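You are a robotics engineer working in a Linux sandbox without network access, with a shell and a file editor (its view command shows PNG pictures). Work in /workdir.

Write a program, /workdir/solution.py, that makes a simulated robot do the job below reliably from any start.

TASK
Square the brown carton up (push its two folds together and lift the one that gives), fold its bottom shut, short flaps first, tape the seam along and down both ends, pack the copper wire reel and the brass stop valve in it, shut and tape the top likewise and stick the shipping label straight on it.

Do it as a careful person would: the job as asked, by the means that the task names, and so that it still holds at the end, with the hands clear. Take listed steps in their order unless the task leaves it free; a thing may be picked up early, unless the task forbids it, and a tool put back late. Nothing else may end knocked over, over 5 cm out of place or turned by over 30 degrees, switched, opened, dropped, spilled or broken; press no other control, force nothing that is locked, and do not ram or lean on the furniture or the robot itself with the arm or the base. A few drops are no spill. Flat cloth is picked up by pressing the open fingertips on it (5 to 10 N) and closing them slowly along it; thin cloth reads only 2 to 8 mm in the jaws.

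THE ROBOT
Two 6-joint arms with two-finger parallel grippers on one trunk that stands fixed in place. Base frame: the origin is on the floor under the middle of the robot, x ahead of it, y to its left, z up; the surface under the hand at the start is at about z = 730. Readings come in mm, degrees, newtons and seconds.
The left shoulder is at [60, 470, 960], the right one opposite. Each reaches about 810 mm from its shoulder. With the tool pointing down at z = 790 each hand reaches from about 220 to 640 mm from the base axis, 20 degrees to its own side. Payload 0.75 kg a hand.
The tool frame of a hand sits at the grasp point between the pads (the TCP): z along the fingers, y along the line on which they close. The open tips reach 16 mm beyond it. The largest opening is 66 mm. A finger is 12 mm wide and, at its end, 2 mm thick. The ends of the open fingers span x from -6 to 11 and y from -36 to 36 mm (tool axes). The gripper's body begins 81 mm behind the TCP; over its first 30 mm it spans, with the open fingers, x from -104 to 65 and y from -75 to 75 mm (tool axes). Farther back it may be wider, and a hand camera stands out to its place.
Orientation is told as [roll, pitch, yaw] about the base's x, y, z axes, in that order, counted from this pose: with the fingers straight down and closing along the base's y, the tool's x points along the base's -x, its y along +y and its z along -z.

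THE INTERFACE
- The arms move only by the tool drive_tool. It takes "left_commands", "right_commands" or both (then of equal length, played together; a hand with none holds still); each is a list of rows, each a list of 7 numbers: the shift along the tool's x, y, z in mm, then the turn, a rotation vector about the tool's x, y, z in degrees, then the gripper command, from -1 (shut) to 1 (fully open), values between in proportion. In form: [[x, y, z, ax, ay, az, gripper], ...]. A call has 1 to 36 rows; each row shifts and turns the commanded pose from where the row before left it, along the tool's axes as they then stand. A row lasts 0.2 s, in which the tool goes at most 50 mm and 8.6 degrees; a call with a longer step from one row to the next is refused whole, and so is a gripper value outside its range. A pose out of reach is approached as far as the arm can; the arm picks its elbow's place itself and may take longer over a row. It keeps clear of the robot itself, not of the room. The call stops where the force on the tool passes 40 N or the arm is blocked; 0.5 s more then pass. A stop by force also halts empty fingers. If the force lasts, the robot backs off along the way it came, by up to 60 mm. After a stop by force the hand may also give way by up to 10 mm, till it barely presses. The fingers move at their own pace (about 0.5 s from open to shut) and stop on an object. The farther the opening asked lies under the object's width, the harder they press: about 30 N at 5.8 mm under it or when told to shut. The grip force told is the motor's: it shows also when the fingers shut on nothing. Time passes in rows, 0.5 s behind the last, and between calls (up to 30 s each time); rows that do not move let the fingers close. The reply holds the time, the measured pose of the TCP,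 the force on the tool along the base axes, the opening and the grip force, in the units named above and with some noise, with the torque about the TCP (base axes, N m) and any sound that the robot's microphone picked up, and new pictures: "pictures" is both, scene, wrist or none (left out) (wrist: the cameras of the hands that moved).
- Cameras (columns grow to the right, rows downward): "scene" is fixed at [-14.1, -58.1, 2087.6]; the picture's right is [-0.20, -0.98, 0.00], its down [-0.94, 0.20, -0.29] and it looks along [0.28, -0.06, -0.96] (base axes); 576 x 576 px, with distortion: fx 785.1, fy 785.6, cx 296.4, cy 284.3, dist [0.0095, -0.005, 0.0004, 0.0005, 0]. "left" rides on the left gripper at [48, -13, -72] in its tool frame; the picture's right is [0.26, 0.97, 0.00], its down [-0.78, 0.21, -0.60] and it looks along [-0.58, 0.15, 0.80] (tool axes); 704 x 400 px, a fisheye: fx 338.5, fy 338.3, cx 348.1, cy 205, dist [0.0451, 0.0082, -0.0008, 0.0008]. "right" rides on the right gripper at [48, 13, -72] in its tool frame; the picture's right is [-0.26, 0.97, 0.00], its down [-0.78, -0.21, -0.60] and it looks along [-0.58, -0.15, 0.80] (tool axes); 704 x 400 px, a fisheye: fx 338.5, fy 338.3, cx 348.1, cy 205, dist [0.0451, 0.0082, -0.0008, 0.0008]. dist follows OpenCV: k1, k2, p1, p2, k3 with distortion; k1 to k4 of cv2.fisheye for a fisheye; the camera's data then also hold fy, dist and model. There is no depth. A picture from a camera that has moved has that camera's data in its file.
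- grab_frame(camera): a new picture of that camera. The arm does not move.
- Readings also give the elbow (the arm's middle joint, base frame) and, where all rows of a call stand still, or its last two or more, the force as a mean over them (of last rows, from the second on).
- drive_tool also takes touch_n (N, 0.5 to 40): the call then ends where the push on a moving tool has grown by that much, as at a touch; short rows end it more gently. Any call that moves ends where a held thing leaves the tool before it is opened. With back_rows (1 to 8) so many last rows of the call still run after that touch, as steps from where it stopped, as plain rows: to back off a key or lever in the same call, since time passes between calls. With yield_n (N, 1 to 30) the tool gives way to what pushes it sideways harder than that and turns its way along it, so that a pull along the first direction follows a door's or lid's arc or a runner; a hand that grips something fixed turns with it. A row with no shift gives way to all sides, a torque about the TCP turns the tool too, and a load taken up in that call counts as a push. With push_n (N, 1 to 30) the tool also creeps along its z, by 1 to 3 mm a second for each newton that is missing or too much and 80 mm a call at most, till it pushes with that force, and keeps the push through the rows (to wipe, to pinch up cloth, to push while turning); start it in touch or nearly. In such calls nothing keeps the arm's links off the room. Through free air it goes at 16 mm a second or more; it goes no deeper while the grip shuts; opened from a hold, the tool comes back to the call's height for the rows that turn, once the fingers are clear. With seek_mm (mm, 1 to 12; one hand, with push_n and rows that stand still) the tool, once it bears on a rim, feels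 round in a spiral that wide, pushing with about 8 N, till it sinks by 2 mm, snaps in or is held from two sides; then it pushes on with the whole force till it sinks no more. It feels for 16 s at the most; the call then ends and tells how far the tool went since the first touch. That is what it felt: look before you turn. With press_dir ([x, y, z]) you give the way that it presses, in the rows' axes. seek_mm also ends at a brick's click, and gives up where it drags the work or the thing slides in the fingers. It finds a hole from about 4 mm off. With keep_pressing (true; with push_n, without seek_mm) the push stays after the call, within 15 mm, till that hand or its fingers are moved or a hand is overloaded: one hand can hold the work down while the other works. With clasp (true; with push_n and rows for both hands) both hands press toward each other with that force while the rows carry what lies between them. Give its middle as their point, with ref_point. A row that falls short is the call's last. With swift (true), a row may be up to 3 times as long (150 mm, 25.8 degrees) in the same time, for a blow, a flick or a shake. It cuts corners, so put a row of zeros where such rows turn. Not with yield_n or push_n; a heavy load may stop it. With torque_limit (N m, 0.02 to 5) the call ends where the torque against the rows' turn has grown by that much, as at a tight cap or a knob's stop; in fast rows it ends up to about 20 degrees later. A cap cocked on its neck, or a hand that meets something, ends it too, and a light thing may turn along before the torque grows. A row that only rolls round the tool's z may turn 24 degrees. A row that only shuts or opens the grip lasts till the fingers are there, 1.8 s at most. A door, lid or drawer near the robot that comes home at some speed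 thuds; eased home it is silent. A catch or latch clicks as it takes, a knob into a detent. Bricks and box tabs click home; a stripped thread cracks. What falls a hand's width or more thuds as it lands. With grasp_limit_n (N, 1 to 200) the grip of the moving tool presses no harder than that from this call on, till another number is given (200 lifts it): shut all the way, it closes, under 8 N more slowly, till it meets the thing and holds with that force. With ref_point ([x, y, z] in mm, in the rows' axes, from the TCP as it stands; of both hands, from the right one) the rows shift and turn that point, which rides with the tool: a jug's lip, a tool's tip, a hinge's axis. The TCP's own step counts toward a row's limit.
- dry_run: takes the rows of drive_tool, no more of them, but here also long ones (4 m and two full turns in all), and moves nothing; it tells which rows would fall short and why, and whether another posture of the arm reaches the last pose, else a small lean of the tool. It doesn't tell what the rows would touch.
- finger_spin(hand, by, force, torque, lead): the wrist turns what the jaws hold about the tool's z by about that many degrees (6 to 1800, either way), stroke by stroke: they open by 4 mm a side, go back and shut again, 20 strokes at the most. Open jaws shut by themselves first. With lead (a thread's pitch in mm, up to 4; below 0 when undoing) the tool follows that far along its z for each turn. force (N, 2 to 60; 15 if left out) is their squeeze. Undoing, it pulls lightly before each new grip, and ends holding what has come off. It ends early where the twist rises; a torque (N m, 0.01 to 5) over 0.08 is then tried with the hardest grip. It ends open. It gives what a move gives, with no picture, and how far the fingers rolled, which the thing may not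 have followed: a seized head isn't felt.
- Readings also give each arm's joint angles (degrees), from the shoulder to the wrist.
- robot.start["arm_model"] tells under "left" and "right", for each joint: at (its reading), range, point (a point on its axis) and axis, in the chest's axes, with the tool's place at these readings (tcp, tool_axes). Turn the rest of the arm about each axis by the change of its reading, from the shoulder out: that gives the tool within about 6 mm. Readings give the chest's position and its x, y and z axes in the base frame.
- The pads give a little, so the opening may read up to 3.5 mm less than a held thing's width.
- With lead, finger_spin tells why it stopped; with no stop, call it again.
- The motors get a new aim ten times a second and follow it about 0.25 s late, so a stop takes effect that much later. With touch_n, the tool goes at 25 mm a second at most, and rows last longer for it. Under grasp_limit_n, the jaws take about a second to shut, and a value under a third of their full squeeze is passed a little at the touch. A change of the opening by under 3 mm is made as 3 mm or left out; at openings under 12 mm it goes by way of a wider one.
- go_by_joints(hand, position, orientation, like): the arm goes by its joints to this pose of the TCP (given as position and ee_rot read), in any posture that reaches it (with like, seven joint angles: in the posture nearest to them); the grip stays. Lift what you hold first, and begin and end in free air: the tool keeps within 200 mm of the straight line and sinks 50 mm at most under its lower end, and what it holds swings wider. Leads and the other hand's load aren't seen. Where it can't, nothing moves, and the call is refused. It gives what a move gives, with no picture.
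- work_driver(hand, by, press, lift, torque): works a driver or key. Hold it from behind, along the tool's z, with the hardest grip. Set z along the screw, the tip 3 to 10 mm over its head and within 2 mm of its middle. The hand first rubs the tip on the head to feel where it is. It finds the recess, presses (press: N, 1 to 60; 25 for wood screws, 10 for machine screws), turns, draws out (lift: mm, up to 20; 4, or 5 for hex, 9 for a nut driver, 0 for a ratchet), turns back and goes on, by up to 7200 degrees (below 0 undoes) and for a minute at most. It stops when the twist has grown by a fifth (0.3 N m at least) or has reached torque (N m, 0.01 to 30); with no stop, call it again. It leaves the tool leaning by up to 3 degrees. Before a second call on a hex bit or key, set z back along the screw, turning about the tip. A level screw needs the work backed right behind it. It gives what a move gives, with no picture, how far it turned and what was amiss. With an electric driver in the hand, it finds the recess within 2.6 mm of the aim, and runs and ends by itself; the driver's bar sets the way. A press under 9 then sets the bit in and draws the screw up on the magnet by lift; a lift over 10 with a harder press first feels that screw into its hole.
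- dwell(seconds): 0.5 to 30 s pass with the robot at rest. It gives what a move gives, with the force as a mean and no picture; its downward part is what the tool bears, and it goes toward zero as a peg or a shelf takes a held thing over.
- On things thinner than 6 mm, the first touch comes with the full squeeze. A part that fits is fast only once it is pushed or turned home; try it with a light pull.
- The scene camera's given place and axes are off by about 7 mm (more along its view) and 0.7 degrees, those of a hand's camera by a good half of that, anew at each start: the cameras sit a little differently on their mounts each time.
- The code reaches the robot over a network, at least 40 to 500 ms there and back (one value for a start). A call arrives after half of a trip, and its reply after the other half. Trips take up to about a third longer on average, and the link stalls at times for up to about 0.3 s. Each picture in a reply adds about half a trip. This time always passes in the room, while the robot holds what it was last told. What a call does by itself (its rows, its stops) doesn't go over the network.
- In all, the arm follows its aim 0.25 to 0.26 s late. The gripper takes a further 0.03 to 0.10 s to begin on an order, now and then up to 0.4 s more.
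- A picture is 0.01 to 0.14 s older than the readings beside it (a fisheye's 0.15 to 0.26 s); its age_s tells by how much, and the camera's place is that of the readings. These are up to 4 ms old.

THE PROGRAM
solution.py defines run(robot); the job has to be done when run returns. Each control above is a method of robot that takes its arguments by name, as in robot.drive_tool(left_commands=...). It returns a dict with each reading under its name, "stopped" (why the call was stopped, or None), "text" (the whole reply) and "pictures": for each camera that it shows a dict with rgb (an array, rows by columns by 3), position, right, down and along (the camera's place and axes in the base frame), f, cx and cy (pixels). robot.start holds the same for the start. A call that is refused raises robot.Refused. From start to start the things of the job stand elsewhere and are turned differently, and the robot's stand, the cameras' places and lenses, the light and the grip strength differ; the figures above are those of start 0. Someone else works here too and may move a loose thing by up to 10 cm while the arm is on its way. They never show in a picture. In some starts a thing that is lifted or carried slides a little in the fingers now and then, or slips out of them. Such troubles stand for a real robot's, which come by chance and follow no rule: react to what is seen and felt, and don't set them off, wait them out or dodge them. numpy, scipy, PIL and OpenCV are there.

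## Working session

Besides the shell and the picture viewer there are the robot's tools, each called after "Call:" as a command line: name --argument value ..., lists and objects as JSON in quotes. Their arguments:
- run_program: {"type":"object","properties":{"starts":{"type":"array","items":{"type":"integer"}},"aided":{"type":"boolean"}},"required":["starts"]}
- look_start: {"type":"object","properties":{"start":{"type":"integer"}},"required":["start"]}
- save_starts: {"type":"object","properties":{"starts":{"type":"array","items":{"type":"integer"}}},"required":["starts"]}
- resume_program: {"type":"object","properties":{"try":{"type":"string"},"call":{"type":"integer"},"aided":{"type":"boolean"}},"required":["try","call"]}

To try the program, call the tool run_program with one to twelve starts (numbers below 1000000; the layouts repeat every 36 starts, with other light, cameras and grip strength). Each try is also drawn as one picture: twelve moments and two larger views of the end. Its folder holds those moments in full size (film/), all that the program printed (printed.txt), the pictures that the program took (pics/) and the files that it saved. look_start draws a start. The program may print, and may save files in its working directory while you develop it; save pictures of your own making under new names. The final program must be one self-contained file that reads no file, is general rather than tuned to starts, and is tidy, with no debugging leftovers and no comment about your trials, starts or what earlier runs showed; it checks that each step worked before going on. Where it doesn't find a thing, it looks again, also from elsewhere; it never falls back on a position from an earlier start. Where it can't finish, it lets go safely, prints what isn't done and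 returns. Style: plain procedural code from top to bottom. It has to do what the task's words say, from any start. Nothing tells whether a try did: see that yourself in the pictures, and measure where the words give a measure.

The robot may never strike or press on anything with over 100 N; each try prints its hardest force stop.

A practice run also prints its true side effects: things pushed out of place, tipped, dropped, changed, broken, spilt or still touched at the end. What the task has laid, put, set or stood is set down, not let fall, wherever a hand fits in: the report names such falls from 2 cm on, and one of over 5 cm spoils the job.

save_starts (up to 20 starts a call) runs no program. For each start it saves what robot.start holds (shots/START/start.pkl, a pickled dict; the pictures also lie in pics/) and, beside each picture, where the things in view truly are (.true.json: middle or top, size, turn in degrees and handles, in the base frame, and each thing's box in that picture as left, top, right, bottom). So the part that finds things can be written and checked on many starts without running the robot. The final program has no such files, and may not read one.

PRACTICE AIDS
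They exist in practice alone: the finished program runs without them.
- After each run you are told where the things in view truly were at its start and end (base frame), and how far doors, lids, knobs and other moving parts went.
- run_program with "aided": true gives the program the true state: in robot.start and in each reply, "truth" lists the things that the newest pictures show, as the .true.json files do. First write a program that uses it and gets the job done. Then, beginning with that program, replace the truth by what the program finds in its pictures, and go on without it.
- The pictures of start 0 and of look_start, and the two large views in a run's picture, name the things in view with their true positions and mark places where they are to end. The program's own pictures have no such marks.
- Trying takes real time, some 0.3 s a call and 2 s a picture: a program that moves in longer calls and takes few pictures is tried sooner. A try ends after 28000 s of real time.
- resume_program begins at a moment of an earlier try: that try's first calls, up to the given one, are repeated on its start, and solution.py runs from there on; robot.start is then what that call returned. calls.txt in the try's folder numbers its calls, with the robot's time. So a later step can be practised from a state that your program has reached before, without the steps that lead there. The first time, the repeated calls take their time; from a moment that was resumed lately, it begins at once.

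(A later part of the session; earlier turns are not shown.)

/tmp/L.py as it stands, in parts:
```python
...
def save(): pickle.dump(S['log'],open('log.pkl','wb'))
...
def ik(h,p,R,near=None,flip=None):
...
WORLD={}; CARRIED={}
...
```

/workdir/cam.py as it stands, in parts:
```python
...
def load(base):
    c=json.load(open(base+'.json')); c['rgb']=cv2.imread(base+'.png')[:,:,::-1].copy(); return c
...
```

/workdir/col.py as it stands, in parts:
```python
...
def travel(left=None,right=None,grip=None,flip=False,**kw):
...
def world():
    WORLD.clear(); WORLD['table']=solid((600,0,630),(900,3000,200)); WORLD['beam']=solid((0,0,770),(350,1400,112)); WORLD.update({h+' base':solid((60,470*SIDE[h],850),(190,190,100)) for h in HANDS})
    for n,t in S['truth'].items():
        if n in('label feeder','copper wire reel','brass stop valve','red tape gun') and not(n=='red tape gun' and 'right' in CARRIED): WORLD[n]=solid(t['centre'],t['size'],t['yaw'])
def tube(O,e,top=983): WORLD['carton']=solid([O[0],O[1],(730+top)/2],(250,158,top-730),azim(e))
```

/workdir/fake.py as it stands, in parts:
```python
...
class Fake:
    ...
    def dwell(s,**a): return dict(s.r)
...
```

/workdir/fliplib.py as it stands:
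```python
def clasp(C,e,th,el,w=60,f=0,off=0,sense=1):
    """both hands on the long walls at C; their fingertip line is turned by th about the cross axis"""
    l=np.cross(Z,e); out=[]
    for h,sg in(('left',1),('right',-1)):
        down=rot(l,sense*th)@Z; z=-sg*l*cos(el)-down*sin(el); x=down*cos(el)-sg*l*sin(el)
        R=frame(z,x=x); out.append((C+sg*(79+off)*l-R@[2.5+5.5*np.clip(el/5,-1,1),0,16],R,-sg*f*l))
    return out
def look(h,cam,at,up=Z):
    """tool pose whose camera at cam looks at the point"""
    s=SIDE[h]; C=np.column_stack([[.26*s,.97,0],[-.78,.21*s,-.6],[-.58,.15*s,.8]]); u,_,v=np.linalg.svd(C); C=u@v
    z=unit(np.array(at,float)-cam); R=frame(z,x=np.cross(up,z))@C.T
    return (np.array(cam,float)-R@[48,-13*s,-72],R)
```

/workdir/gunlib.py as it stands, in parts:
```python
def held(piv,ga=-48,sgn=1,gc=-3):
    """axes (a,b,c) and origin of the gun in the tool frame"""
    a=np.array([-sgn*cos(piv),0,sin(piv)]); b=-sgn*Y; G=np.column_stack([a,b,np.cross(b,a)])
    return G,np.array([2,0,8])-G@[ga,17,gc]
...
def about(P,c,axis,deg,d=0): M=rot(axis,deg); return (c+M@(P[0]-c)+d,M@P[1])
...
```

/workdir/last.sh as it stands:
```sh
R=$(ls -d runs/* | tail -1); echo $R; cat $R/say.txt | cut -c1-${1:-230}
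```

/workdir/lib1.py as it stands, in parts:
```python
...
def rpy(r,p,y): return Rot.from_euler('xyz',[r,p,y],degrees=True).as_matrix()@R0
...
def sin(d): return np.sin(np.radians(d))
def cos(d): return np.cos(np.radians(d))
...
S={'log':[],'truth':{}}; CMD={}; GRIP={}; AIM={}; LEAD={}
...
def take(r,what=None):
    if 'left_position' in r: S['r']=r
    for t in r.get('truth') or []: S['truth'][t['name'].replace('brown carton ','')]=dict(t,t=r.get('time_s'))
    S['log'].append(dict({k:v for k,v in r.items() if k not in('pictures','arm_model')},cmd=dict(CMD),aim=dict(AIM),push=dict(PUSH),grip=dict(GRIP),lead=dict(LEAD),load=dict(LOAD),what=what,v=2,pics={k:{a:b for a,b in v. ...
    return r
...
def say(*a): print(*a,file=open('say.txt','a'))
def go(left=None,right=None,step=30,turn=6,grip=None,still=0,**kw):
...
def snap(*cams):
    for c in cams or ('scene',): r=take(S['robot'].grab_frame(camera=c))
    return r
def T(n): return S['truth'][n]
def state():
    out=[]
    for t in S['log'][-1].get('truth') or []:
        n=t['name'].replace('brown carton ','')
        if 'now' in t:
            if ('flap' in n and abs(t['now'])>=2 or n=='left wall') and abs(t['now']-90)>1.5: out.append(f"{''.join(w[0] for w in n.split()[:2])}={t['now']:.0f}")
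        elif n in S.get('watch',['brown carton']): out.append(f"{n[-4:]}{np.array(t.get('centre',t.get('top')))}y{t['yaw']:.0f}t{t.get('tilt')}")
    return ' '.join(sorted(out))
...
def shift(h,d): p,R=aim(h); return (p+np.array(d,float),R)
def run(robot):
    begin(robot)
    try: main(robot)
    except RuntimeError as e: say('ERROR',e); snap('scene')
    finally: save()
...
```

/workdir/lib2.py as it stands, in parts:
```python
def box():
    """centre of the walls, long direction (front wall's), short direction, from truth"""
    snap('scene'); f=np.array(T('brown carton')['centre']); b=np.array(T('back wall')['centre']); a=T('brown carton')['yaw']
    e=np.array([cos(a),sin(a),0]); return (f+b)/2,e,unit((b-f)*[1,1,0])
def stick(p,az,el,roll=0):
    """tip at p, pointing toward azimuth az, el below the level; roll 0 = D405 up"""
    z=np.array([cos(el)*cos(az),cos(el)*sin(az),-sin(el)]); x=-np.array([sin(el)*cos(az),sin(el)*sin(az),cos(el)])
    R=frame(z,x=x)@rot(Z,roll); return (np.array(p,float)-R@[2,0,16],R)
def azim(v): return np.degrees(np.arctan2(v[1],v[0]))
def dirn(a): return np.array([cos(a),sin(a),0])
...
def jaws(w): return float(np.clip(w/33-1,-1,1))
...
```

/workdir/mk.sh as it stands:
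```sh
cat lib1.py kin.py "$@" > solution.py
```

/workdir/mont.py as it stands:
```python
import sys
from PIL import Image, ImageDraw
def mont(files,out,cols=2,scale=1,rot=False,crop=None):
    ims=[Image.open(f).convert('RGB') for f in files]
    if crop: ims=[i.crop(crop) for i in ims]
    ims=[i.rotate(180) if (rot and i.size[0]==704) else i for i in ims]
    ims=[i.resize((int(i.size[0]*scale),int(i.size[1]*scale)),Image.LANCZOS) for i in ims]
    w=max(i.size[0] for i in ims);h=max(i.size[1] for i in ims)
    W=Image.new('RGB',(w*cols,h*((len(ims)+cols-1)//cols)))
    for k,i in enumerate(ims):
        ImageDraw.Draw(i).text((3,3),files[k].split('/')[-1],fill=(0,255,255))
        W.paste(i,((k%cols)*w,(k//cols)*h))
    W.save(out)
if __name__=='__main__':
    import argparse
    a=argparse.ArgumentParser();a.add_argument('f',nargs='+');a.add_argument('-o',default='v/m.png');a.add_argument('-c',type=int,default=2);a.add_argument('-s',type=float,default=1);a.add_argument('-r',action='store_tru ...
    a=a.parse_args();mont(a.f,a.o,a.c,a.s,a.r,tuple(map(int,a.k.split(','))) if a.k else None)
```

View /workdir/v/m.png

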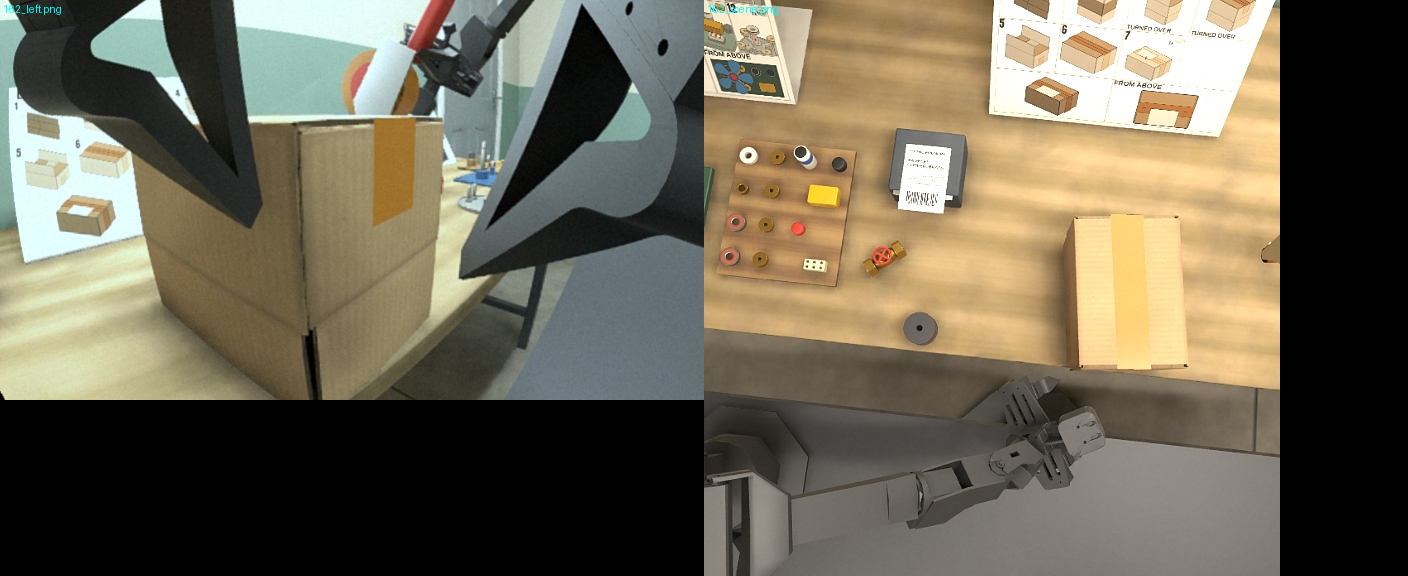

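```bash
cd /workdir
cat > e34.py <<'E'
def main(robot):
    h='right'; hold=held(0,-38,1,-3)
    o=np.array([494,-359,759.]); a=dirn(4); b=np.cross(a,Z)
    R=np.column_stack([a,b,Z])@hold[0].T; P=(o-R@hold[1],R); N=o+141*a+60*b-29*Z
    S['quiet']=1
    go(right=about(P,N,a,90,120*Z),step=25)
    go(right=[about(P,N,a,65,30*Z),about(P,N,a,55,3*Z)],step=12,turn=4)
    LOAD[h]=(2.,np.array([0,0,8.]))
    go(right=[about(P,N,a,k) for k in(40,20,0)],turn=4)
    del LOAD[h]
    go(right=P);go(grip={h:.3},still=3);go(right=(P[0]+100*Z,P[1]),pictures='both')
    O,e,s=box(); world(); tube(O,e,909)
    if e[0]<0: e=-e
    K=lambda *a,**k:clasp(*a,sense=-1,**k)
    AT['left']=AT['right']=np.array([2.5,0,16]); C=O
    travel(*[w[:2] for w in K(C+20*Z,e,0,35,off=40)],grip={'left':.8,'right':.8})
    for el,f,g in((35,7,.8),(35,15,.8),(15,7,.8),(0,7,.8),(0,14,.8),(0,7,-1)):
        O,e,s=box(); e=e*np.sign(e[0]); C=O+10*Z
        go(*K(C,e,0,el,off=8),step=10,grip={'left':g,'right':g})
        go(*K(C,e,0,el,f=f),step=3,still=2)
        S['quiet']=0;say(el,f,g)
        go(*K(C+20*Z,e,0,el,f=f),step=6,pictures='scene');S['quiet']=1
        take(robot.dwell(seconds=3));snap('scene');say(state())
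        go(*K(C,e,0,el,f=f),step=6);go(*K(C,e,0,el),step=6);go(*K(C,e,0,el,off=10),step=6)
E
sh mk.sh lib2.py col.py gunlib.py fliplib.py e34.py;python3 fake.py 047_start1 -1; tail -1 runs/047_start1/calls.txt | cut -c1-100
```

```text
FAKE
20
lines; last:
#57 335.1  |l [383.  13. 884.] e[-12. -11.  20.] f[-0.2  0.2  2.3] w0 |r [ 407. -176.  883.] e[-11.  14.  13.] f[-0.2 -0.2  2.1] w0   ft=2 rton[386.  -5. 856.]y-173t90
ft=2 rton[386.  -5. 856.]y-173t90
124 276.7 s drive_tool
```

Call:
resume_program --try "runs/047_start1" --call 124 --aided true

```text
start 1: the program ran to its end; ended at 373 s after 62 calls; force stops 0; side effects: none; picture: runs/048_start1/film.png
truly, at the start (base frame, mm): brown carton middle [470.0, 20.0, 732.0], turned -90.0 degrees; copper wire reel middle [317.0, 237.0, 749.0], turned 128.0 degrees; brown carton inside top [425.0, 20.0, 808.0], turned -90.0 degrees; brass stop valve middle [433.0, 316.0, 750.0], turned -51.0 degrees; shipping label middle [565.0, 255.0, 805.0], turned -90.0 degrees; brown carton front bottom flap middle [381.0, 20.0, 732.0], turned to 0.0 degrees (shut 90.0, open 0.0); brown carton left bottom flap middle [385.0, 55.0, 738.0], turned to 0.0 degrees (shut 90.0, open 0.0); brown carton back bottom flap middle [381.0, -130.0, 741.0], turned to 0.0 degrees (shut 90.0, open 0.0); brown carton left wall middle [470.0, 55.0, 738.0], turned to 2.0 degrees (shut 90.0, open 0.0); brown carton back wall middle [470.0, -130.0, 741.0], turned to 178.0 degrees (shut 90.0, open 0.0); terminal block middle [407.0, 433.0, 748.0], turned -90.0 degrees; terminal cover middle [531.0, 436.0, 751.0], turned -90.0 degrees; brown carton left top flap middle [555.0, 55.0, 738.0], turned to 0.0 degrees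 (shut 90.0, open 0.0); brown carton front top flap middle [559.0, 20.0, 732.0], turned to 0.0 degrees (shut 90.0, open 0.0); shaft cap middle [469.0, 475.0, 746.0], turned -90.0 degrees; label feeder middle [591.0, 255.0, 767.0], turned -90.0 degrees
truly, at the end (base frame, mm): brown carton middle [400.0, -1.0, 856.0], turned -172.0 degrees; copper wire reel middle [317.0, 237.0, 749.0], turned 128.0 degrees; brown carton inside top [410.0, -77.0, 901.0], turned -172.0 degrees; brass stop valve middle [433.0, 316.0, 750.0], turned -51.0 degrees; shipping label middle [565.0, 255.0, 805.0], turned -90.0 degrees; brown carton back wall middle [420.0, -153.0, 856.0], turned to 90.4 degrees (shut 90.0, open 0.0); brown carton back bottom flap middle [415.0, -115.0, 907.0], turned to 89.8 degrees (shut 90.0, open 0.0); brown carton front bottom flap middle [405.0, -38.0, 907.0], turned to 90.2 degrees (shut 90.0, open 0.0); brown carton front top flap middle [400.0, -1.0, 768.0], turned to 0.3 degrees (shut 90.0, open 0.0); brown carton back top flap middle [420.0, -153.0, 768.0], turned to 0.9 degrees (shut 90.0, open 0.0); brown carton right bottom flap middle [337.0, -87.0, 903.0], turned to 89.9 degrees (shut 90.0, open 0.0); brown carton left bottom flap middle [483.0, -67.0, 903.0], turned to 89.9 degrees (shut 90.0, open 0.0); brown carton right wall middle [299.0, -92.0, 856.0], turned to 89.6 degrees (shut 90.0, open 0.0); brown carton left wall middle [521.0, -62.0, 856.0], turned to 89.6 degrees (shut 90.0, open 0.0); brown carton right top flap middle [299.0, -91.0, 772.0], turned to -0.0 degrees (shut 90.0, open 0.0); brown carton left top flap middle [521.0, -62.0, 772.0], turned to 0.0 degrees (shut 90.0, open 0.0)
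truly, parts that move: brown carton front bottom flap turns from 90 (shut) to 0 (open) degrees: 0 at the start, 0 to 90.4 on the way, 90.2 at the end; brown carton left bottom flap turns from 90 (shut) to 0 (open) degrees: 0 at the start, 0 to 90.9 on the way, 89.9 at the end; brown carton back bottom flap turns from 90 (shut) to 0 (open) degrees: 0 at the start, 0 to 90.4 on the way, 89.8 at the end; brown carton left wall turns from 90 (shut) to 0 (open) degrees: 2 at the start, 2 to 89.6 on the way, 89.6 at the end; brown carton back wall turns from 90 (shut) to 0 (open) degrees: 178 at the start, 90.4 to 178 on the way, 90.4 at the end; brown carton left top flap turns from 90 (shut) to 0 (open) degrees: 0 at the start, 0 to 0 on the way, 0 at the end; brown carton front top flap turns from 90 (shut) to 0 (open) degrees: 0 at the start, 0 to 2 on the way, 0.3 at the end; brown carton right bottom flap turns from 90 (shut) to 0 (open) degrees: 90 at the start, 89.9 to 91.1 on the way, 89.9 at the end
```

```bash
cd /workdir; sh last.sh 230
```

```text
runs/048_start1
resumed from /workdir/runs/047_start1/log.pkl
35 7 0.8
#12 302.2  |l [383.  14. 889.] e[-2. -1. -2.] f[-0.   5.2 -1.8] w60 |r [ 407. -177.  889.] e[ 0. -1.  1.] f[ 2.4 -6.3 -0.5] w60   rton[386.  -5. 856.]y-173t90
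rton[386.  -5. 856.]y-173t90
35 15 0.8
#21 314.6  |l [383.  15. 889.] e[-2. -2. -3.] f[ 0.1 11.7  3.7] w60 |r [ 407. -176.  889.] e[ 0. -0.  0.] f[  4.  -13.6   0.1] w60   rton[386.  -4. 856.]y-173t90
rton[386.  -4. 856.]y-173t90
15 7 0.8
#30 327.9  |l [383.  16. 882.] e[-3. -1. -2.] f[1.  3.7 2.6] w60 |r [ 407. -175.  882.] e[-2.  0. -1.] f[ 2.1 -5.8 -0.8] w60   rton[388.  -3. 872.]y-173t88
rton[388.  -2. 873.]y-173t88
0 7 0.8
#39 340.4  |l [387.  16. 884.] e[-3. -1. -2.] f[0.4 4.6 1.3] w60 |r [ 411. -173.  884.] e[-2.  1. -3.] f[ 1.1 -6.6  0.6] w60   rton[392.  -1. 874.]y-173t90
rton[392.  -1. 875.]y-173t90
0 14 0.8
#48 352.7  |l [390.  17. 884.] e[-2. -2. -0.] f[ 0.5 10.   1.8] w60 |r [ 414. -172.  884.] e[-2.  0. -4.] f[  2.  -13.8  -0.1] w60   rton[396.  -1. 873.]y-173t89
rton[396.   0. 874.]y-173t89
0 7 -1
#57 365.6  |l [394.  17. 884.] e[-3. -1. -2.] f[0.2 4.9 2.1] w0 |r [ 418. -172.  884.] e[-4.  0. -4.] f[ 0.7 -7.   1.4] w0   rton[400.   0. 873.]y-173t90
rton[400.   0. 874.]y-173t90
```

```bash
cd /workdir
cat >> fliplib.py <<'E'
def lathe(C,e,th,el,f=0,off=0,ell=None):
    return clasp(C,e,180,-(15 if ell is None else ell),f=f,off=off,sense=-1)[0],clasp(C,e,th,-el,f=f,off=off,sense=-1)[1]
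def both(W,**k): return go([w[0] for w in W],[w[1] for w in W],**k)
def boxpose():
    snap('scene'); P={n:np.array(T(n)['centre']) for n in('brown carton','back wall','left wall','right wall') if T(n)['t']==S['log'][-1].get('time_s',T(n)['t'])}
    return (T('brown carton')['centre']+np.array(T('back wall')['centre']))/2
E
cat > e35.py <<'E'
def main(robot):
    O,e,s=box(); world(); tube(O,e,909)
    if e[0]<0: e=-e
    AT['left']=AT['right']=np.array([2.5,0,16]); S['quiet']=1
    go(left=shift('left',[0,30,0]),right=shift('right',[0,-30,0]))
    C=O+18*Z
    travel(*[w[:2] for w in lathe(C+30*Z,e,90,0,off=40)],grip={'left':-1,'right':jaws(50)})
    S['quiet']=0
    go(*lathe(C,e,90,0,off=8),step=10)
    go(*lathe(C,e,90,0,f=9),step=3,still=2,pictures='scene')
    go(*lathe(C+20*Z,e,90,0,f=9),step=6,pictures='scene')
    C=np.array([370,-140,935.])
    go(*lathe(C,X,90,0,f=9),step=15,pictures='scene')
    both([lathe(C,X,th,15*(th-90)/90,f=9) for th in range(96,181,6)],turn=7,pictures='scene')
    C[2]=844
    both([lathe(C+15*Z,X,180,15,f=9)],step=15,pictures='scene')
    both([lathe(C-2*Z,X,180,15,f=9)],step=4,pictures='scene')
    both([lathe(C-2*Z,X,180,15),lathe(C,X,180,15,off=10),lathe(C+10*Z,X,180,15,off=40)],step=6,pictures='scene')
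    C=C+[18+37,0,50]
    both([lathe(C,X,180,15,off=40)]+[lathe(C,X,th,15*(th-90)/90,off=40) for th in (150,120,90)]+[lathe(C,X,90,0,off=8)],step=15)
    go(*lathe(C,X,90,0,f=9),step=3,still=2,pictures='scene')
    go(*lathe(C+20*Z,X,90,0,f=9),step=6,pictures='scene')
    C=np.array([350,-140,935.])
    go(*lathe(C,X,90,0,f=9),step=15,pictures='scene')
    both([lathe(C,X,th,15*(th-90)/90,f=9) for th in range(96,181,6)],turn=7,pictures='scene')
    C[2]=820
    both([lathe(C+15*Z,X,180,15,f=9)],step=15,pictures='scene')
    for el in(20,25,30,35): both([lathe(C+15*Z,X,180,el,f=9,ell=el)],still=4,pictures='scene')
    both([lathe(C-2*Z,X,180,el,f=9,ell=el)],step=4,pictures='scene')
    both([lathe(C-2*Z,X,180,el,ell=el),lathe(C,X,180,el,off=10,ell=el),lathe(C+10*Z,X,180,el,off=40,ell=el)],step=6,pictures='both')
E
sh mk.sh lib2.py col.py gunlib.py fliplib.py e35.py;python3 fake.py 048_start1 -1; tail -1 runs/048_start1/calls.txt | cut -c1-100
```

```text
FAKE
21
lines; last:
#22 418.2  |l [350. -46. 825.] e[-16. -20.  17.] f[-0.3  0.7  3.2] w0 |r [ 350. -234.  825.] e[-3. 16.  7.] f[-0.2 -0.3  2.6] w50   rton[400.  -1. 856.]y-172t90
#23 420.9  |l [350.  -6. 837.] e[ 3. -2. 19.] f[-0.4  0.7  3.1] w0 |r [ 350. -274.  837.] e[1. 0. 8.] f[-0.2 -0.2  2.6] w50   rton[400.  -1. 856.]y-172t90
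186 373.3 s drive_tool
```

Call:
resume_program --try "runs/048_start1" --call 186 --aided true

```text
start 1: the program ran to its end; ended at 427 s after 23 calls; force stops 1, the hardest at 40 N; side effects: none; picture: runs/049_start1/film.png
truly, at the start (base frame, mm): brown carton middle [470.0, 20.0, 732.0], turned -90.0 degrees; copper wire reel middle [317.0, 237.0, 749.0], turned 128.0 degrees; brown carton inside top [425.0, 20.0, 808.0], turned -90.0 degrees; brass stop valve middle [433.0, 316.0, 750.0], turned -51.0 degrees; shipping label middle [565.0, 255.0, 805.0], turned -90.0 degrees; brown carton front bottom flap middle [381.0, 20.0, 732.0], turned to 0.0 degrees (shut 90.0, open 0.0); brown carton left bottom flap middle [385.0, 55.0, 738.0], turned to 0.0 degrees (shut 90.0, open 0.0); brown carton back bottom flap middle [381.0, -130.0, 741.0], turned to 0.0 degrees (shut 90.0, open 0.0); brown carton left wall middle [470.0, 55.0, 738.0], turned to 2.0 degrees (shut 90.0, open 0.0); brown carton back wall middle [470.0, -130.0, 741.0], turned to 178.0 degrees (shut 90.0, open 0.0); terminal block middle [407.0, 433.0, 748.0], turned -90.0 degrees; terminal cover middle [531.0, 436.0, 751.0], turned -90.0 degrees; brown carton left top flap middle [555.0, 55.0, 738.0], turned to 0.0 degrees (shut 90.0, open 0.0); brown carton front top flap middle [559.0, 20.0, 732.0], turned to 0.0 degrees (shut 90.0, open 0.0); shaft cap middle [469.0, 475.0, 746.0], turned -90.0 degrees; label feeder middle [591.0, 255.0, 767.0], turned -90.0 degrees
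truly, at the end (base frame, mm): brown carton middle [399.0, -64.0, 782.0], turned -1.0 degrees; copper wire reel middle [317.0, 237.0, 749.0], turned 128.0 degrees; brown carton inside top [398.0, -141.0, 738.0], turned -1.0 degrees; brass stop valve middle [433.0, 316.0, 750.0], turned -51.0 degrees; shipping label middle [565.0, 255.0, 805.0], turned -90.0 degrees; brown carton back top flap middle [398.0, -216.0, 872.0], turned to 0.9 degrees (shut 90.0, open 0.0); brown carton front top flap middle [399.0, -63.0, 871.0], turned to 0.2 degrees (shut 90.0, open 0.0); brown carton back wall middle [398.0, -217.0, 783.0], turned to 90.4 degrees (shut 90.0, open 0.0); brown carton back bottom flap middle [398.0, -179.0, 732.0], turned to 89.6 degrees (shut 90.0, open 0.0); brown carton front bottom flap middle [398.0, -102.0, 732.0], turned to 90.1 degrees (shut 90.0, open 0.0); brown carton left top flap middle [286.0, -139.0, 868.0], turned to 0.0 degrees (shut 90.0, open 0.0); brown carton left wall middle [286.0, -139.0, 783.0], turned to 89.6 degrees (shut 90.0, open 0.0); brown carton left bottom flap middle [325.0, -140.0, 736.0], turned to 89.7 degrees (shut 90.0, open 0.0); brown carton right bottom flap middle [472.0, -142.0, 736.0], turned to 89.8 degrees (shut 90.0, open 0.0); brown carton right top flap middle [510.0, -141.0, 868.0], turned to 0.1 degrees (shut 90.0, open 0.0); brown carton right wall middle [510.0, -142.0, 783.0], turned to 89.6 degrees (shut 90.0, open 0.0)
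truly, parts that move: brown carton front bottom flap turns from 90 (shut) to 0 (open) degrees: 0 at the start, 0 to 90.4 on the way, 90.1 at the end; brown carton left bottom flap turns from 90 (shut) to 0 (open) degrees: 0 at the start, 0 to 90.6 on the way, 89.7 at the end; brown carton back bottom flap turns from 90 (shut) to 0 (open) degrees: 0 at the start, 0 to 90.2 on the way, 89.6 at the end; brown carton left wall turns from 90 (shut) to 0 (open) degrees: 2 at the start, 2 to 89.6 on the way, 89.6 at the end; brown carton back wall turns from 90 (shut) to 0 (open) degrees: 178 at the start, 90.4 to 178 on the way, 90.4 at the end; brown carton left top flap turns from 90 (shut) to 0 (open) degrees: 0 at the start, 0 to 0 on the way, 0 at the end; brown carton front top flap turns from 90 (shut) to 0 (open) degrees: 0 at the start, 0 to 2 on the way, 0.2 at the end; brown carton right wall turns from 90 (shut) to 0 (open) degrees: 89.6 at the start, 89.6 to 89.6 on the way, 89.6 at the end
```

```bash
cd /workdir; sh last.sh 230
```

```text
runs/049_start1
resumed from /workdir/runs/048_start1/log.pkl
#4 381.9  |l [396.  25. 875.] e[-1. -1. -0.] f[ 0.  -0.2  0.5] w0 |r [ 427. -179.  874.] e[-2. -2. -2.] f[-1.7 -2.4 -0.3] w50   rton[400.  -1. 856.]y-172t90
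#5 383.6  |l [397.  17. 875.] e[-2. -3.  1.] f[-0.5  7.   2.9] w0 |r [ 426. -171.  874.] e[-1. -1. -2.] f[  0.8 -10.2   0.1] w50   rton[404.  -1. 856.]y-172t90
#6 385.1  |l [397.  17. 895.] e[-2. -3.  1.] f[1.8 3.6 2.4] w0 |r [ 426. -171.  894.] e[-2. -1. -2.] f[ 1.5 -9.4  0.3] w50   rton[403.  -1. 876.]y-172t90
#7 387.2  |l [370. -45. 936.] e[-4. -2.  3.] f[1.7 5.1 1.5] w0 |r [ 372. -235.  935.] e[-3. -0. -0.] f[ 0.2 -8.2 -0.6] w50   rton[373. -63. 919.]y180t90
#8 391.0  |l [370. -45. 936.] e[-5. -3.  4.] f[2.1 3.7 0.8] w0 |r [ 370. -235.  936.] e[-2. -1. -1.] f[ -1.5 -11.1   0.5] w50   rton[383. -64. 941.]y97t93
#9 393.0  |l [370. -45. 860.] e[-5. -3.  1.] f[ 1.8  4.  -1.5] w0 |r [ 370. -235.  860.] e[-2. -0. -1.] f[-0.4 -9.8 -0.4] w50   rton[383. -64. 862.]y93t92
#10 394.7  |l [370. -45. 843.] e[-3. -2.  2.] f[ 0.9  6.5 -1. ] w0 |r [ 370. -235.  843.] e[-0.  0.  3.] f[ -0.8 -10.3   3.3] w50   rton[384. -63. 847.]y91t91
#11 397.7  |l [370.  -5. 855.] e[-2.  0. -2.] f[ 2.1 -4.5 -0. ] w0 |r [ 370. -275.  855.] e[-3. -3. -1.] f[-0.3 -1.3 -1.4] w50   rton[385. -63. 843.]y-90t90
#12 403.7  |l [425. -37. 895.] e[-1. -1. -1.] f[ 1.1 -2.   1.3] w0 |r [ 428. -243.  894.] e[-3. -2. -4.] f[-2.  -2.9  0.1] w50   rton[385. -63. 843.]y-90t90
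#13 405.4  |l [425. -45. 895.] e[-3. -3.  2.] f[-0.1  8.4  2.5] w0 |r [ 428. -235.  894.] e[-3. -1. -4.] f[ -0.9 -10.5  -0.7] w50   rton[390. -64. 844.]y-87t90
#14 406.9  |l [425. -45. 915.] e[-3. -3.  3.] f[-0.8  9.5  2.6] w0 |r [ 428. -235.  914.] e[-3. -1. -4.] f[-0.1 -9.9 -0.4] w50   rton[391. -64. 864.]y-22t90
#15 408.9  |l [350. -45. 936.] e[-2. -2.  1.] f[-3.2 14.8  2.3] w0 |r [ 352. -235.  935.] e[-1.  0. -5.] f[ -0.7 -10.   -2.5] w50   rton[316. -64. 884.]y-35t89
#16 412.6  |l [350. -45. 936.] e[-5. -3.  2.] f[-2.3 11.9  1.1] w0 |r [ 350. -235.  936.] e[-1. -1. -2.] f[-0.  -9.8  0.4] w50   rton[395. -62. 902.]y0t93
#17 414.8  |l [350. -45. 836.] e[-6. -3. -0.] f[0.2 6.6 0.4] w0 |r [ 350. -235.  836.] e[-2. -1. -2.] f[ -0.1 -10.5   0.1] w50   rton[394. -63. 799.]y0t92
#18 416.6  |l [350. -45. 838.] e[-4. -3.  2.] f[0.8 6.1 2.7] w0 |r [ 350. -235.  838.] e[-2. -0. -0.] f[ 1.5 -8.3  0.9] w50   rton[390. -64. 784.]y0t90
#19 418.3  |l [350. -45. 839.] e[-3. -4.  2.] f[0.9 6.2 3.8] w0 |r [ 350. -235.  839.] e[-2. -1. -0.] f[ 1.9 -8.3  1.4] w50   rton[391. -64. 783.]y0t90
#20 420.1  |l [350. -46. 840.] e[-3. -4.  2.] f[-0.6  8.8  2. ] w0 |r [ 350. -234.  840.] e[-2. -1. -0.] f[ 1.6 -8.9  3.9] w50   rton[391. -64. 784.]y0t90
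#21 421.8  |l [350. -46. 842.] e[-3. -4.  1.] f[-0.5  9.   4.2] w0 |r [ 350. -234.  842.] e[-1. -0.  1.] f[ -0.7 -10.6   4.3] w50   rton[392. -64. 783.]y0t90
#22 423.8  |l [350. -46. 825.] e[ 3. -4. 18.] f[-0.  0. -0.] w0 |r [ 350. -234.  825.] e[ 4. -1. 16.] f[-0. -0.  0.] w50 stopped in row 5 (right hand): the force on the tool passed its limit   rton[397. -64. 783.]y0t90
#23 426.9  |l [350.  -6. 837.] e[-2.  1. -4.] f[ 0.8 -2.6 -5.2] w0 |r [ 350. -274.  837.] e[-1. -0. -1.] f[ 1.8  2.3 -4.3] w50   rton[399. -64. 782.]y-1t90
```

```bash
cd /workdir
cat > e36.py <<'E'
def spread(O,e,ph,off=0,f=0,el=55):
    out=[];l=np.cross(Z,e);H=O*[1,1,0]+833*Z
    for sg in(1,-1):
        u=sg*l; a=el-20; edge=H+77*u+76*(cos(ph)*Z+sin(ph)*u)+2*(sin(ph)*Z-cos(ph)*u)
        p=edge+18*(-cos(a)*u-sin(a)*Z)+off*(cos(a)*Z-sin(a)*u)+6*(-sin(el)*u+cos(el)*Z)
        out.append((*stick(p,azim(-u),el),-f*(cos(a)*Z-sin(a)*u)))
    return out
def main(robot):
    O,e,s=box(); world(); tube(O,e,909); AT.clear()
    if e[0]<0: e=-e
    travel(*[w[:2] for w in spread(O,e,0,40)],grip={'left':-1,'right':-1})
    go(*spread(O,e,0,6),step=10,pictures='scene')
    for ph,f in((10,2),(25,3),(40,4),(55,4)):
        go(*spread(O,e,ph,0,f),step=5,pictures='scene')
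    take(robot.dwell(seconds=2))
    both([spread(O,e,40),spread(O,e,25),spread(O,e,20,40)],step=10,pictures='scene')
    V=np.array(T('brass stop valve')['centre']);Q=np.array(T('copper wire reel')['centre']);B=np.array(T('shipping label')['centre'])
    S['quiet']=1
    travel(right=(np.array([330,-350,1000.]),rpy(0,0,0)),grip={'left':1})
    for cam,at in((V+[-60,30,110],V),(V+[-90,-70,60],V),(Q+[-70,40,70],Q),(B+[-150,40,70],B-[40,0,0]),(B+[-190,60,-5],B-[40,0,10])):
        travel(left=look('left',cam,at+[0,0,0]),pictures='wrist')
    snap('scene');say(state())
E
sh mk.sh lib2.py col.py gunlib.py fliplib.py e36.py;python3 fake.py 049_start1 -1; grep tight /tmp/fake/say.txt; tail -1 runs/049_start1/calls.txt | cut -c1-100
```

```text
FAKE
12
lines; last:
  tight left copper wire reel 0
rton[399. -64. 782.]y-1t90
  tight left brass stop valve 5
  tight left brass stop valve 4
  tight left copper wire reel 0
209 426.9 s drive_tool
```

```bash
cd /workdir; sed -i 's/for cam,at in((V+\[-60,30,110\],V),(V+\[-90,-70,60\],V),(Q+\[-70,40,70\],Q)/for cam,at in((V+[-60,30,140],V),(V+[-115,-80,85],V),(Q+[-95,50,95],Q)/' e36.py; sh mk.sh lib2.py col.py gunlib.py fliplib.py e36.py;python3 fake.py 049_start1 -1; grep tight /tmp/fake/say.txt
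```

```text
FAKE
9
lines; last:
#9 438.6  |l [400. -74. 945.] e[ 0. -3. 11.] f[-0.4  0.8  3.8] w0 |r [ 397. -207.  945.] e[ 3.  3. 16.] f[-0.3 -0.4  3.2] w0   rton[399. -64. 782.]y-1t90
rton[399. -64. 782.]y-1t90
```

Call:
resume_program --try "runs/049_start1" --call 209 --aided true

```text
start 1: the program ran to its end; ended at 465 s after 16 calls; force stops 1, the hardest at 40 N; side effects: none; picture: runs/050_start1/film.png
truly, at the start (base frame, mm): brown carton middle [470.0, 20.0, 732.0], turned -90.0 degrees; copper wire reel middle [317.0, 237.0, 749.0], turned 128.0 degrees; brown carton inside top [425.0, 20.0, 808.0], turned -90.0 degrees; brass stop valve middle [433.0, 316.0, 750.0], turned -51.0 degrees; shipping label middle [565.0, 255.0, 805.0], turned -90.0 degrees; brown carton front bottom flap middle [381.0, 20.0, 732.0], turned to 0.0 degrees (shut 90.0, open 0.0); brown carton left bottom flap middle [385.0, 55.0, 738.0], turned to 0.0 degrees (shut 90.0, open 0.0); brown carton back bottom flap middle [381.0, -130.0, 741.0], turned to 0.0 degrees (shut 90.0, open 0.0); brown carton left wall middle [470.0, 55.0, 738.0], turned to 2.0 degrees (shut 90.0, open 0.0); brown carton back wall middle [470.0, -130.0, 741.0], turned to 178.0 degrees (shut 90.0, open 0.0); terminal block middle [407.0, 433.0, 748.0], turned -90.0 degrees; terminal cover middle [531.0, 436.0, 751.0], turned -90.0 degrees; brown carton left top flap middle [555.0, 55.0, 738.0], turned to 0.0 degrees (shut 90.0, open 0.0); brown carton front top flap middle [559.0, 20.0, 732.0], turned to 0.0 degrees (shut 90.0, open 0.0); shaft cap middle [469.0, 475.0, 746.0], turned -90.0 degrees; label feeder middle [591.0, 255.0, 767.0], turned -90.0 degrees
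truly, at the end (base frame, mm): brown carton middle [397.0, -63.0, 782.0], turned -1.0 degrees; copper wire reel middle [317.0, 237.0, 749.0], turned 128.0 degrees; brown carton inside top [397.0, -140.0, 738.0], turned -1.0 degrees; brass stop valve middle [433.0, 316.0, 750.0], turned -51.0 degrees; shipping label middle [565.0, 255.0, 805.0], turned -90.0 degrees; label feeder middle [591.0, 255.0, 767.0], turned -90.0 degrees; terminal block middle [407.0, 433.0, 748.0], turned -90.0 degrees; terminal cover middle [531.0, 436.0, 751.0], turned -90.0 degrees; brown carton back top flap middle [396.0, -236.0, 867.0], turned to -30.0 degrees (shut 90.0, open 0.0); shaft cap middle [469.0, 475.0, 746.0], turned -90.0 degrees; speed knob middle [593.0, 420.0, 748.0], turned -90.0 degrees; motor parts board middle [500.0, 502.0, 735.0], turned -90.0 degrees; capacitor middle [593.0, 475.0, 766.0], turned -90.0 degrees; thumb nut middle [469.0, 530.0, 747.0], turned 90.0 degrees; brown carton left top flap middle [285.0, -139.0, 868.0], turned to 0.0 degrees (shut 90.0, open 0.0); thumb nut middle [407.0, 530.0, 747.0], turned 90.0 degrees
truly, parts that move: brown carton front bottom flap turns from 90 (shut) to 0 (open) degrees: 0 at the start, 0 to 90.2 on the way, 90 at the end; brown carton left bottom flap turns from 90 (shut) to 0 (open) degrees: 0 at the start, 0 to 89.9 on the way, 89.7 at the end; brown carton back bottom flap turns from 90 (shut) to 0 (open) degrees: 0 at the start, 0 to 89.8 on the way, 89.8 at the end; brown carton left wall turns from 90 (shut) to 0 (open) degrees: 2 at the start, 2 to 89.6 on the way, 89.6 at the end; brown carton back wall turns from 90 (shut) to 0 (open) degrees: 178 at the start, 90.4 to 178 on the way, 90.4 at the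 end; brown carton left top flap turns from 90 (shut) to 0 (open) degrees: 0 at the start, 0 to 0 on the way, 0 at the end; brown carton front top flap turns from 90 (shut) to 0 (open) degrees: 0 at the start, -56.4 to 0.3 on the way, -29.3 at the end; brown carton back top flap turns from 90 (shut) to 0 (open) degrees: 0.9 at the start, -57.9 to 0.9 on the way, -30 at the end
```

```bash
cd /workdir; sh last.sh 230; P=$(ls -d runs/* | tail -1)/pics; python3 mont.py $(ls $P/*_left.png | tail -5) -r -c 2
```

```text
runs/050_start1
resumed from /workdir/runs/049_start1/log.pkl
#2 430.8  |l [ 399. -101.  949.] e[-3.  1. -1.] f[ 2.4 -4.8 -5.6] w0 |r [ 398. -180.  949.] e[-1.  0. -2.] f[ 0.5  0.7 -5.1] w0   rton[399. -64. 782.]y-1t90
#3 432.2  |l [400. -81. 921.] e[-1. -0. -3.] f[ 2.2 -4.7 -6.9] w0 |r [ 397. -200.  921.] e[-1.  1. -2.] f[ 0.8  1.6 -3.7] w0   rton[399. -64. 782.]y-1t90
#4 433.8  |l [400. -64. 916.] e[-2. -1. -1.] f[ 1.9 -5.7 -4.8] w0 |r [ 397. -217.  916.] e[-1.  3.  0.] f[ 2.   4.9 -5.8] w0   bt=-6 ft=-10 rton[399. -64. 782.]y-1t90
#5 435.3  |l [400. -45. 910.] e[-4. -3. -0.] f[ 2.2 -7.3 -4.9] w0 |r [ 397. -236.  910.] e[-2.  4.  1.] f[ 2.9  6.4 -4.9] w0   bt=-20 ft=-25 rton[397. -64. 783.]y-1t90
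#6 436.9  |l [400. -28. 900.] e[-4. -1. -2.] f[ 0.8 -5.5 -4.2] w0 |r [ 397. -253.  900.] e[-2.  2.  2.] f[ 0.1  4.2 -2.1] w0   bt=-36 ft=-41 rton[397. -64. 783.]y-1t90
#7 438.4  |l [401. -15. 886.] e[-4. -3.  2.] f[ 1.3 -6.8 -3.9] w0 |r [ 396. -266.  886.] e[-1.  3. -2.] f[ 0.7  5.2 -2.1] w0   bt=-57 ft=-56 rton[397. -64. 783.]y-1t90
#9 443.7  |l [400. -74. 945.] e[-1. -0. -2.] f[ 1.4 -2.4 -2.7] w0 |r [ 397. -207.  945.] e[-1.  0. -2.] f[ 2.3  2.8 -9. ] w0   bt=-30 ft=-29 rton[397. -63. 782.]y-1t90
bt=-30 rton[397. -63. 782.]y-1t90
```

View /workdir/v/m.png

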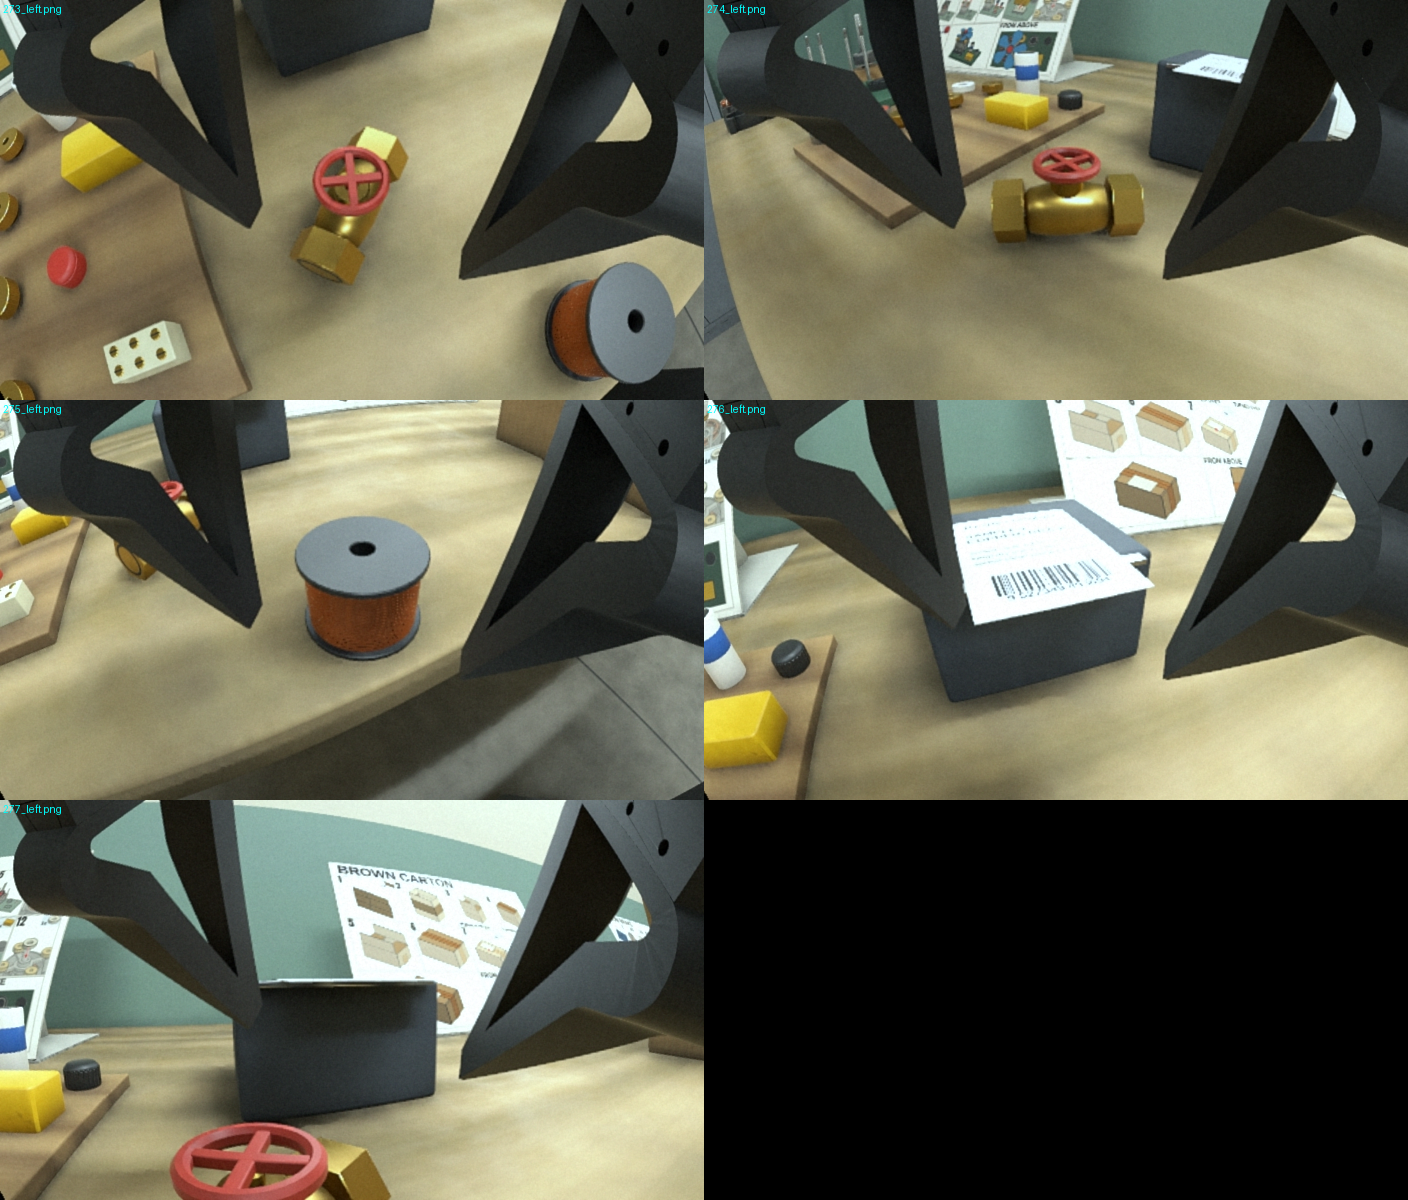

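```bash
cd /workdir; python3 - <<'E'
import pickle,numpy as np
exec(open('/tmp/L.py').read())
L=pickle.load(open('runs/050_start1/log.pkl','rb'))
for i,r in enumerate(L):
    if r.get('stopped') or i>9 and 'left_position' in r: print(i,r['stopped'],r['left_position'],r['left_ee_rot'],r['left_joint angles'],r['left_force'],r['right_position'])
E
python3 - <<'E'
from PIL import Image
import glob
P='/workdir/runs/050_start1/pics/'
Image.open(P+'276_left.png').rotate(180).crop((330,0,600,200)).resize((1080,800),Image.LANCZOS).save('/workdir/v/m.png')
E
```

```text
10 None [399.7, -74.6, 939.1] [2.3, -33.8, -93.7] [51.9, 44.1, 0.0, 51.4, 23.4, 58.8, -48.8] [-4.6, 7.2, -1.0] [332.3, -345.6, 998.0]
11 None [404.5, 332.7, 808.5] [-2.0, 11.2, -44.0] [22.9, 26.1, 0.0, 105.5, -2.6, 59.7, -19.4] [5.4, -2.5, -2.9] [331.9, -346.3, 998.0]
12 None [378.8, 279.0, 786.6] [7.5, -21.8, 15.6] [42.7, 22.8, 0.0, 121.2, -38.7, 37.5, 91.2] [1.0, -0.4, 2.4] [331.5, -346.5, 998.0]
13 None [278.1, 258.6, 781.5] [4.3, -11.0, -46.0] [47.0, 12.4, 0.0, 139.1, -14.4, 18.3, 14.7] [0.2, -1.5, 2.2] [331.3, -346.6, 998.1]
14 None [484.9, 270.7, 826.7] [7.9, -21.3, -39.0] [26.5, 22.9, 0.0, 109.5, -7.6, 25.4, -4.8] [-4.3, 1.0, 1.4] [331.2, -346.7, 998.1]
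15 None [449.5, 279.6, 792.4] [20.1, -47.8, -49.1] [27.9, 26.1, 0.0, 135.7, -172.7, 32.8, 159.7] [0.0, -0.9, 2.9] [331.0, -346.8, 998.2]
```

```bash
cd /workdir
cat > e37.py <<'E'
def lab():
    t=T('shipping label'); return f"label {t['centre']} y{t['yaw']} t{t['tilt']} {t['size']} {t['foot_top_z']} w{S['r']['left_gripper_width']}"
def main(robot):
    O,e,s=box(); world(); tube(O,e,909); AT.clear(); S['quiet']=1
    go(left=shift('left',[0,40,30]),right=shift('right',[0,-40,30]))
    B=np.array(T('shipping label')['centre']); a=T('shipping label')['yaw']+90; u=dirn(a); E=B-57*u
    WORLD.pop('brass stop valve')
    P=lambda d,z,el=22:stick(E+d*u+z*Z,a,el,-90)
    travel(left=P(-20,70),right=look('right',np.array([430,20,960.]),E+[0,0,20]),grip={'left':jaws(26),'right':1})
    S['quiet']=0
    go(left=[P(-15,8),P(-5,2)],step=10,pictures='both')
    go(left=P(15,-4),step=5,pictures='both');snap('right');say(lab())
    go(grip={'left':-1},still=4,pictures='both');snap('right');say(lab())
    for d,z in((0,0),(-25,5),(-60,12),(-100,25),(-100,120)):
        go(left=P(d,z),step=6,pictures='both');snap('right');say(lab())
E
sh mk.sh lib2.py col.py gunlib.py fliplib.py e37.py;python3 fake.py 048_start1 -1; grep tight /tmp/fake/say.txt; cat lib1.py kin.py lib2.py col.py gunlib.py fliplib.py > /tmp/L.py; python3 - <<'E'
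exec(open('/tmp/L.py').read())
for r in(90,-90): print(r,ik('left',*stick([508,255,805],0,22,r)),ik('left',*stick([350,-110,840],0,25,r)),ik('left',*stick([350,-110,840],-40,25,r)))
E
```

```text
FAKE
2
lines; last:
resumed from /workdir/runs/048_start1/log.pkl
ERROR out of reach for the right hand None
90 [  41.   36.  124. -131.   54.   73.] [ 81.  69.  37. -68.  75.  11.] [  73.   45.   87. -111.   32.   40.]
-90 [  41.   36.  124. -131.   54. -106.] [  81.   67.   41.  -68.   75. -167.] [  73.   44.   88. -112.   32. -139.]
```

```bash
cd /workdir; sed -i 's/a,el,-90)/a,el,90)/; s/np.array(\[430,20,960.\])/np.array([440,-40,1010.])/' e37.py; sh mk.sh lib2.py col.py gunlib.py fliplib.py e37.py;python3 fake.py 048_start1 -1; grep tight /tmp/fake/say.txt
```

```text
FAKE
16
lines; last:
#18 398.4  |l [393. 253. 931.] e[ 2. -4. 12.] f[-0.6  0.3  2.2] w0   rton[400.  -1. 856.]y-172t90
label [565.0, 255.0, 805.0] y-90.0 t0 [76.0, 114.0, 0.0] [804.0, 806.0] w0.0
```

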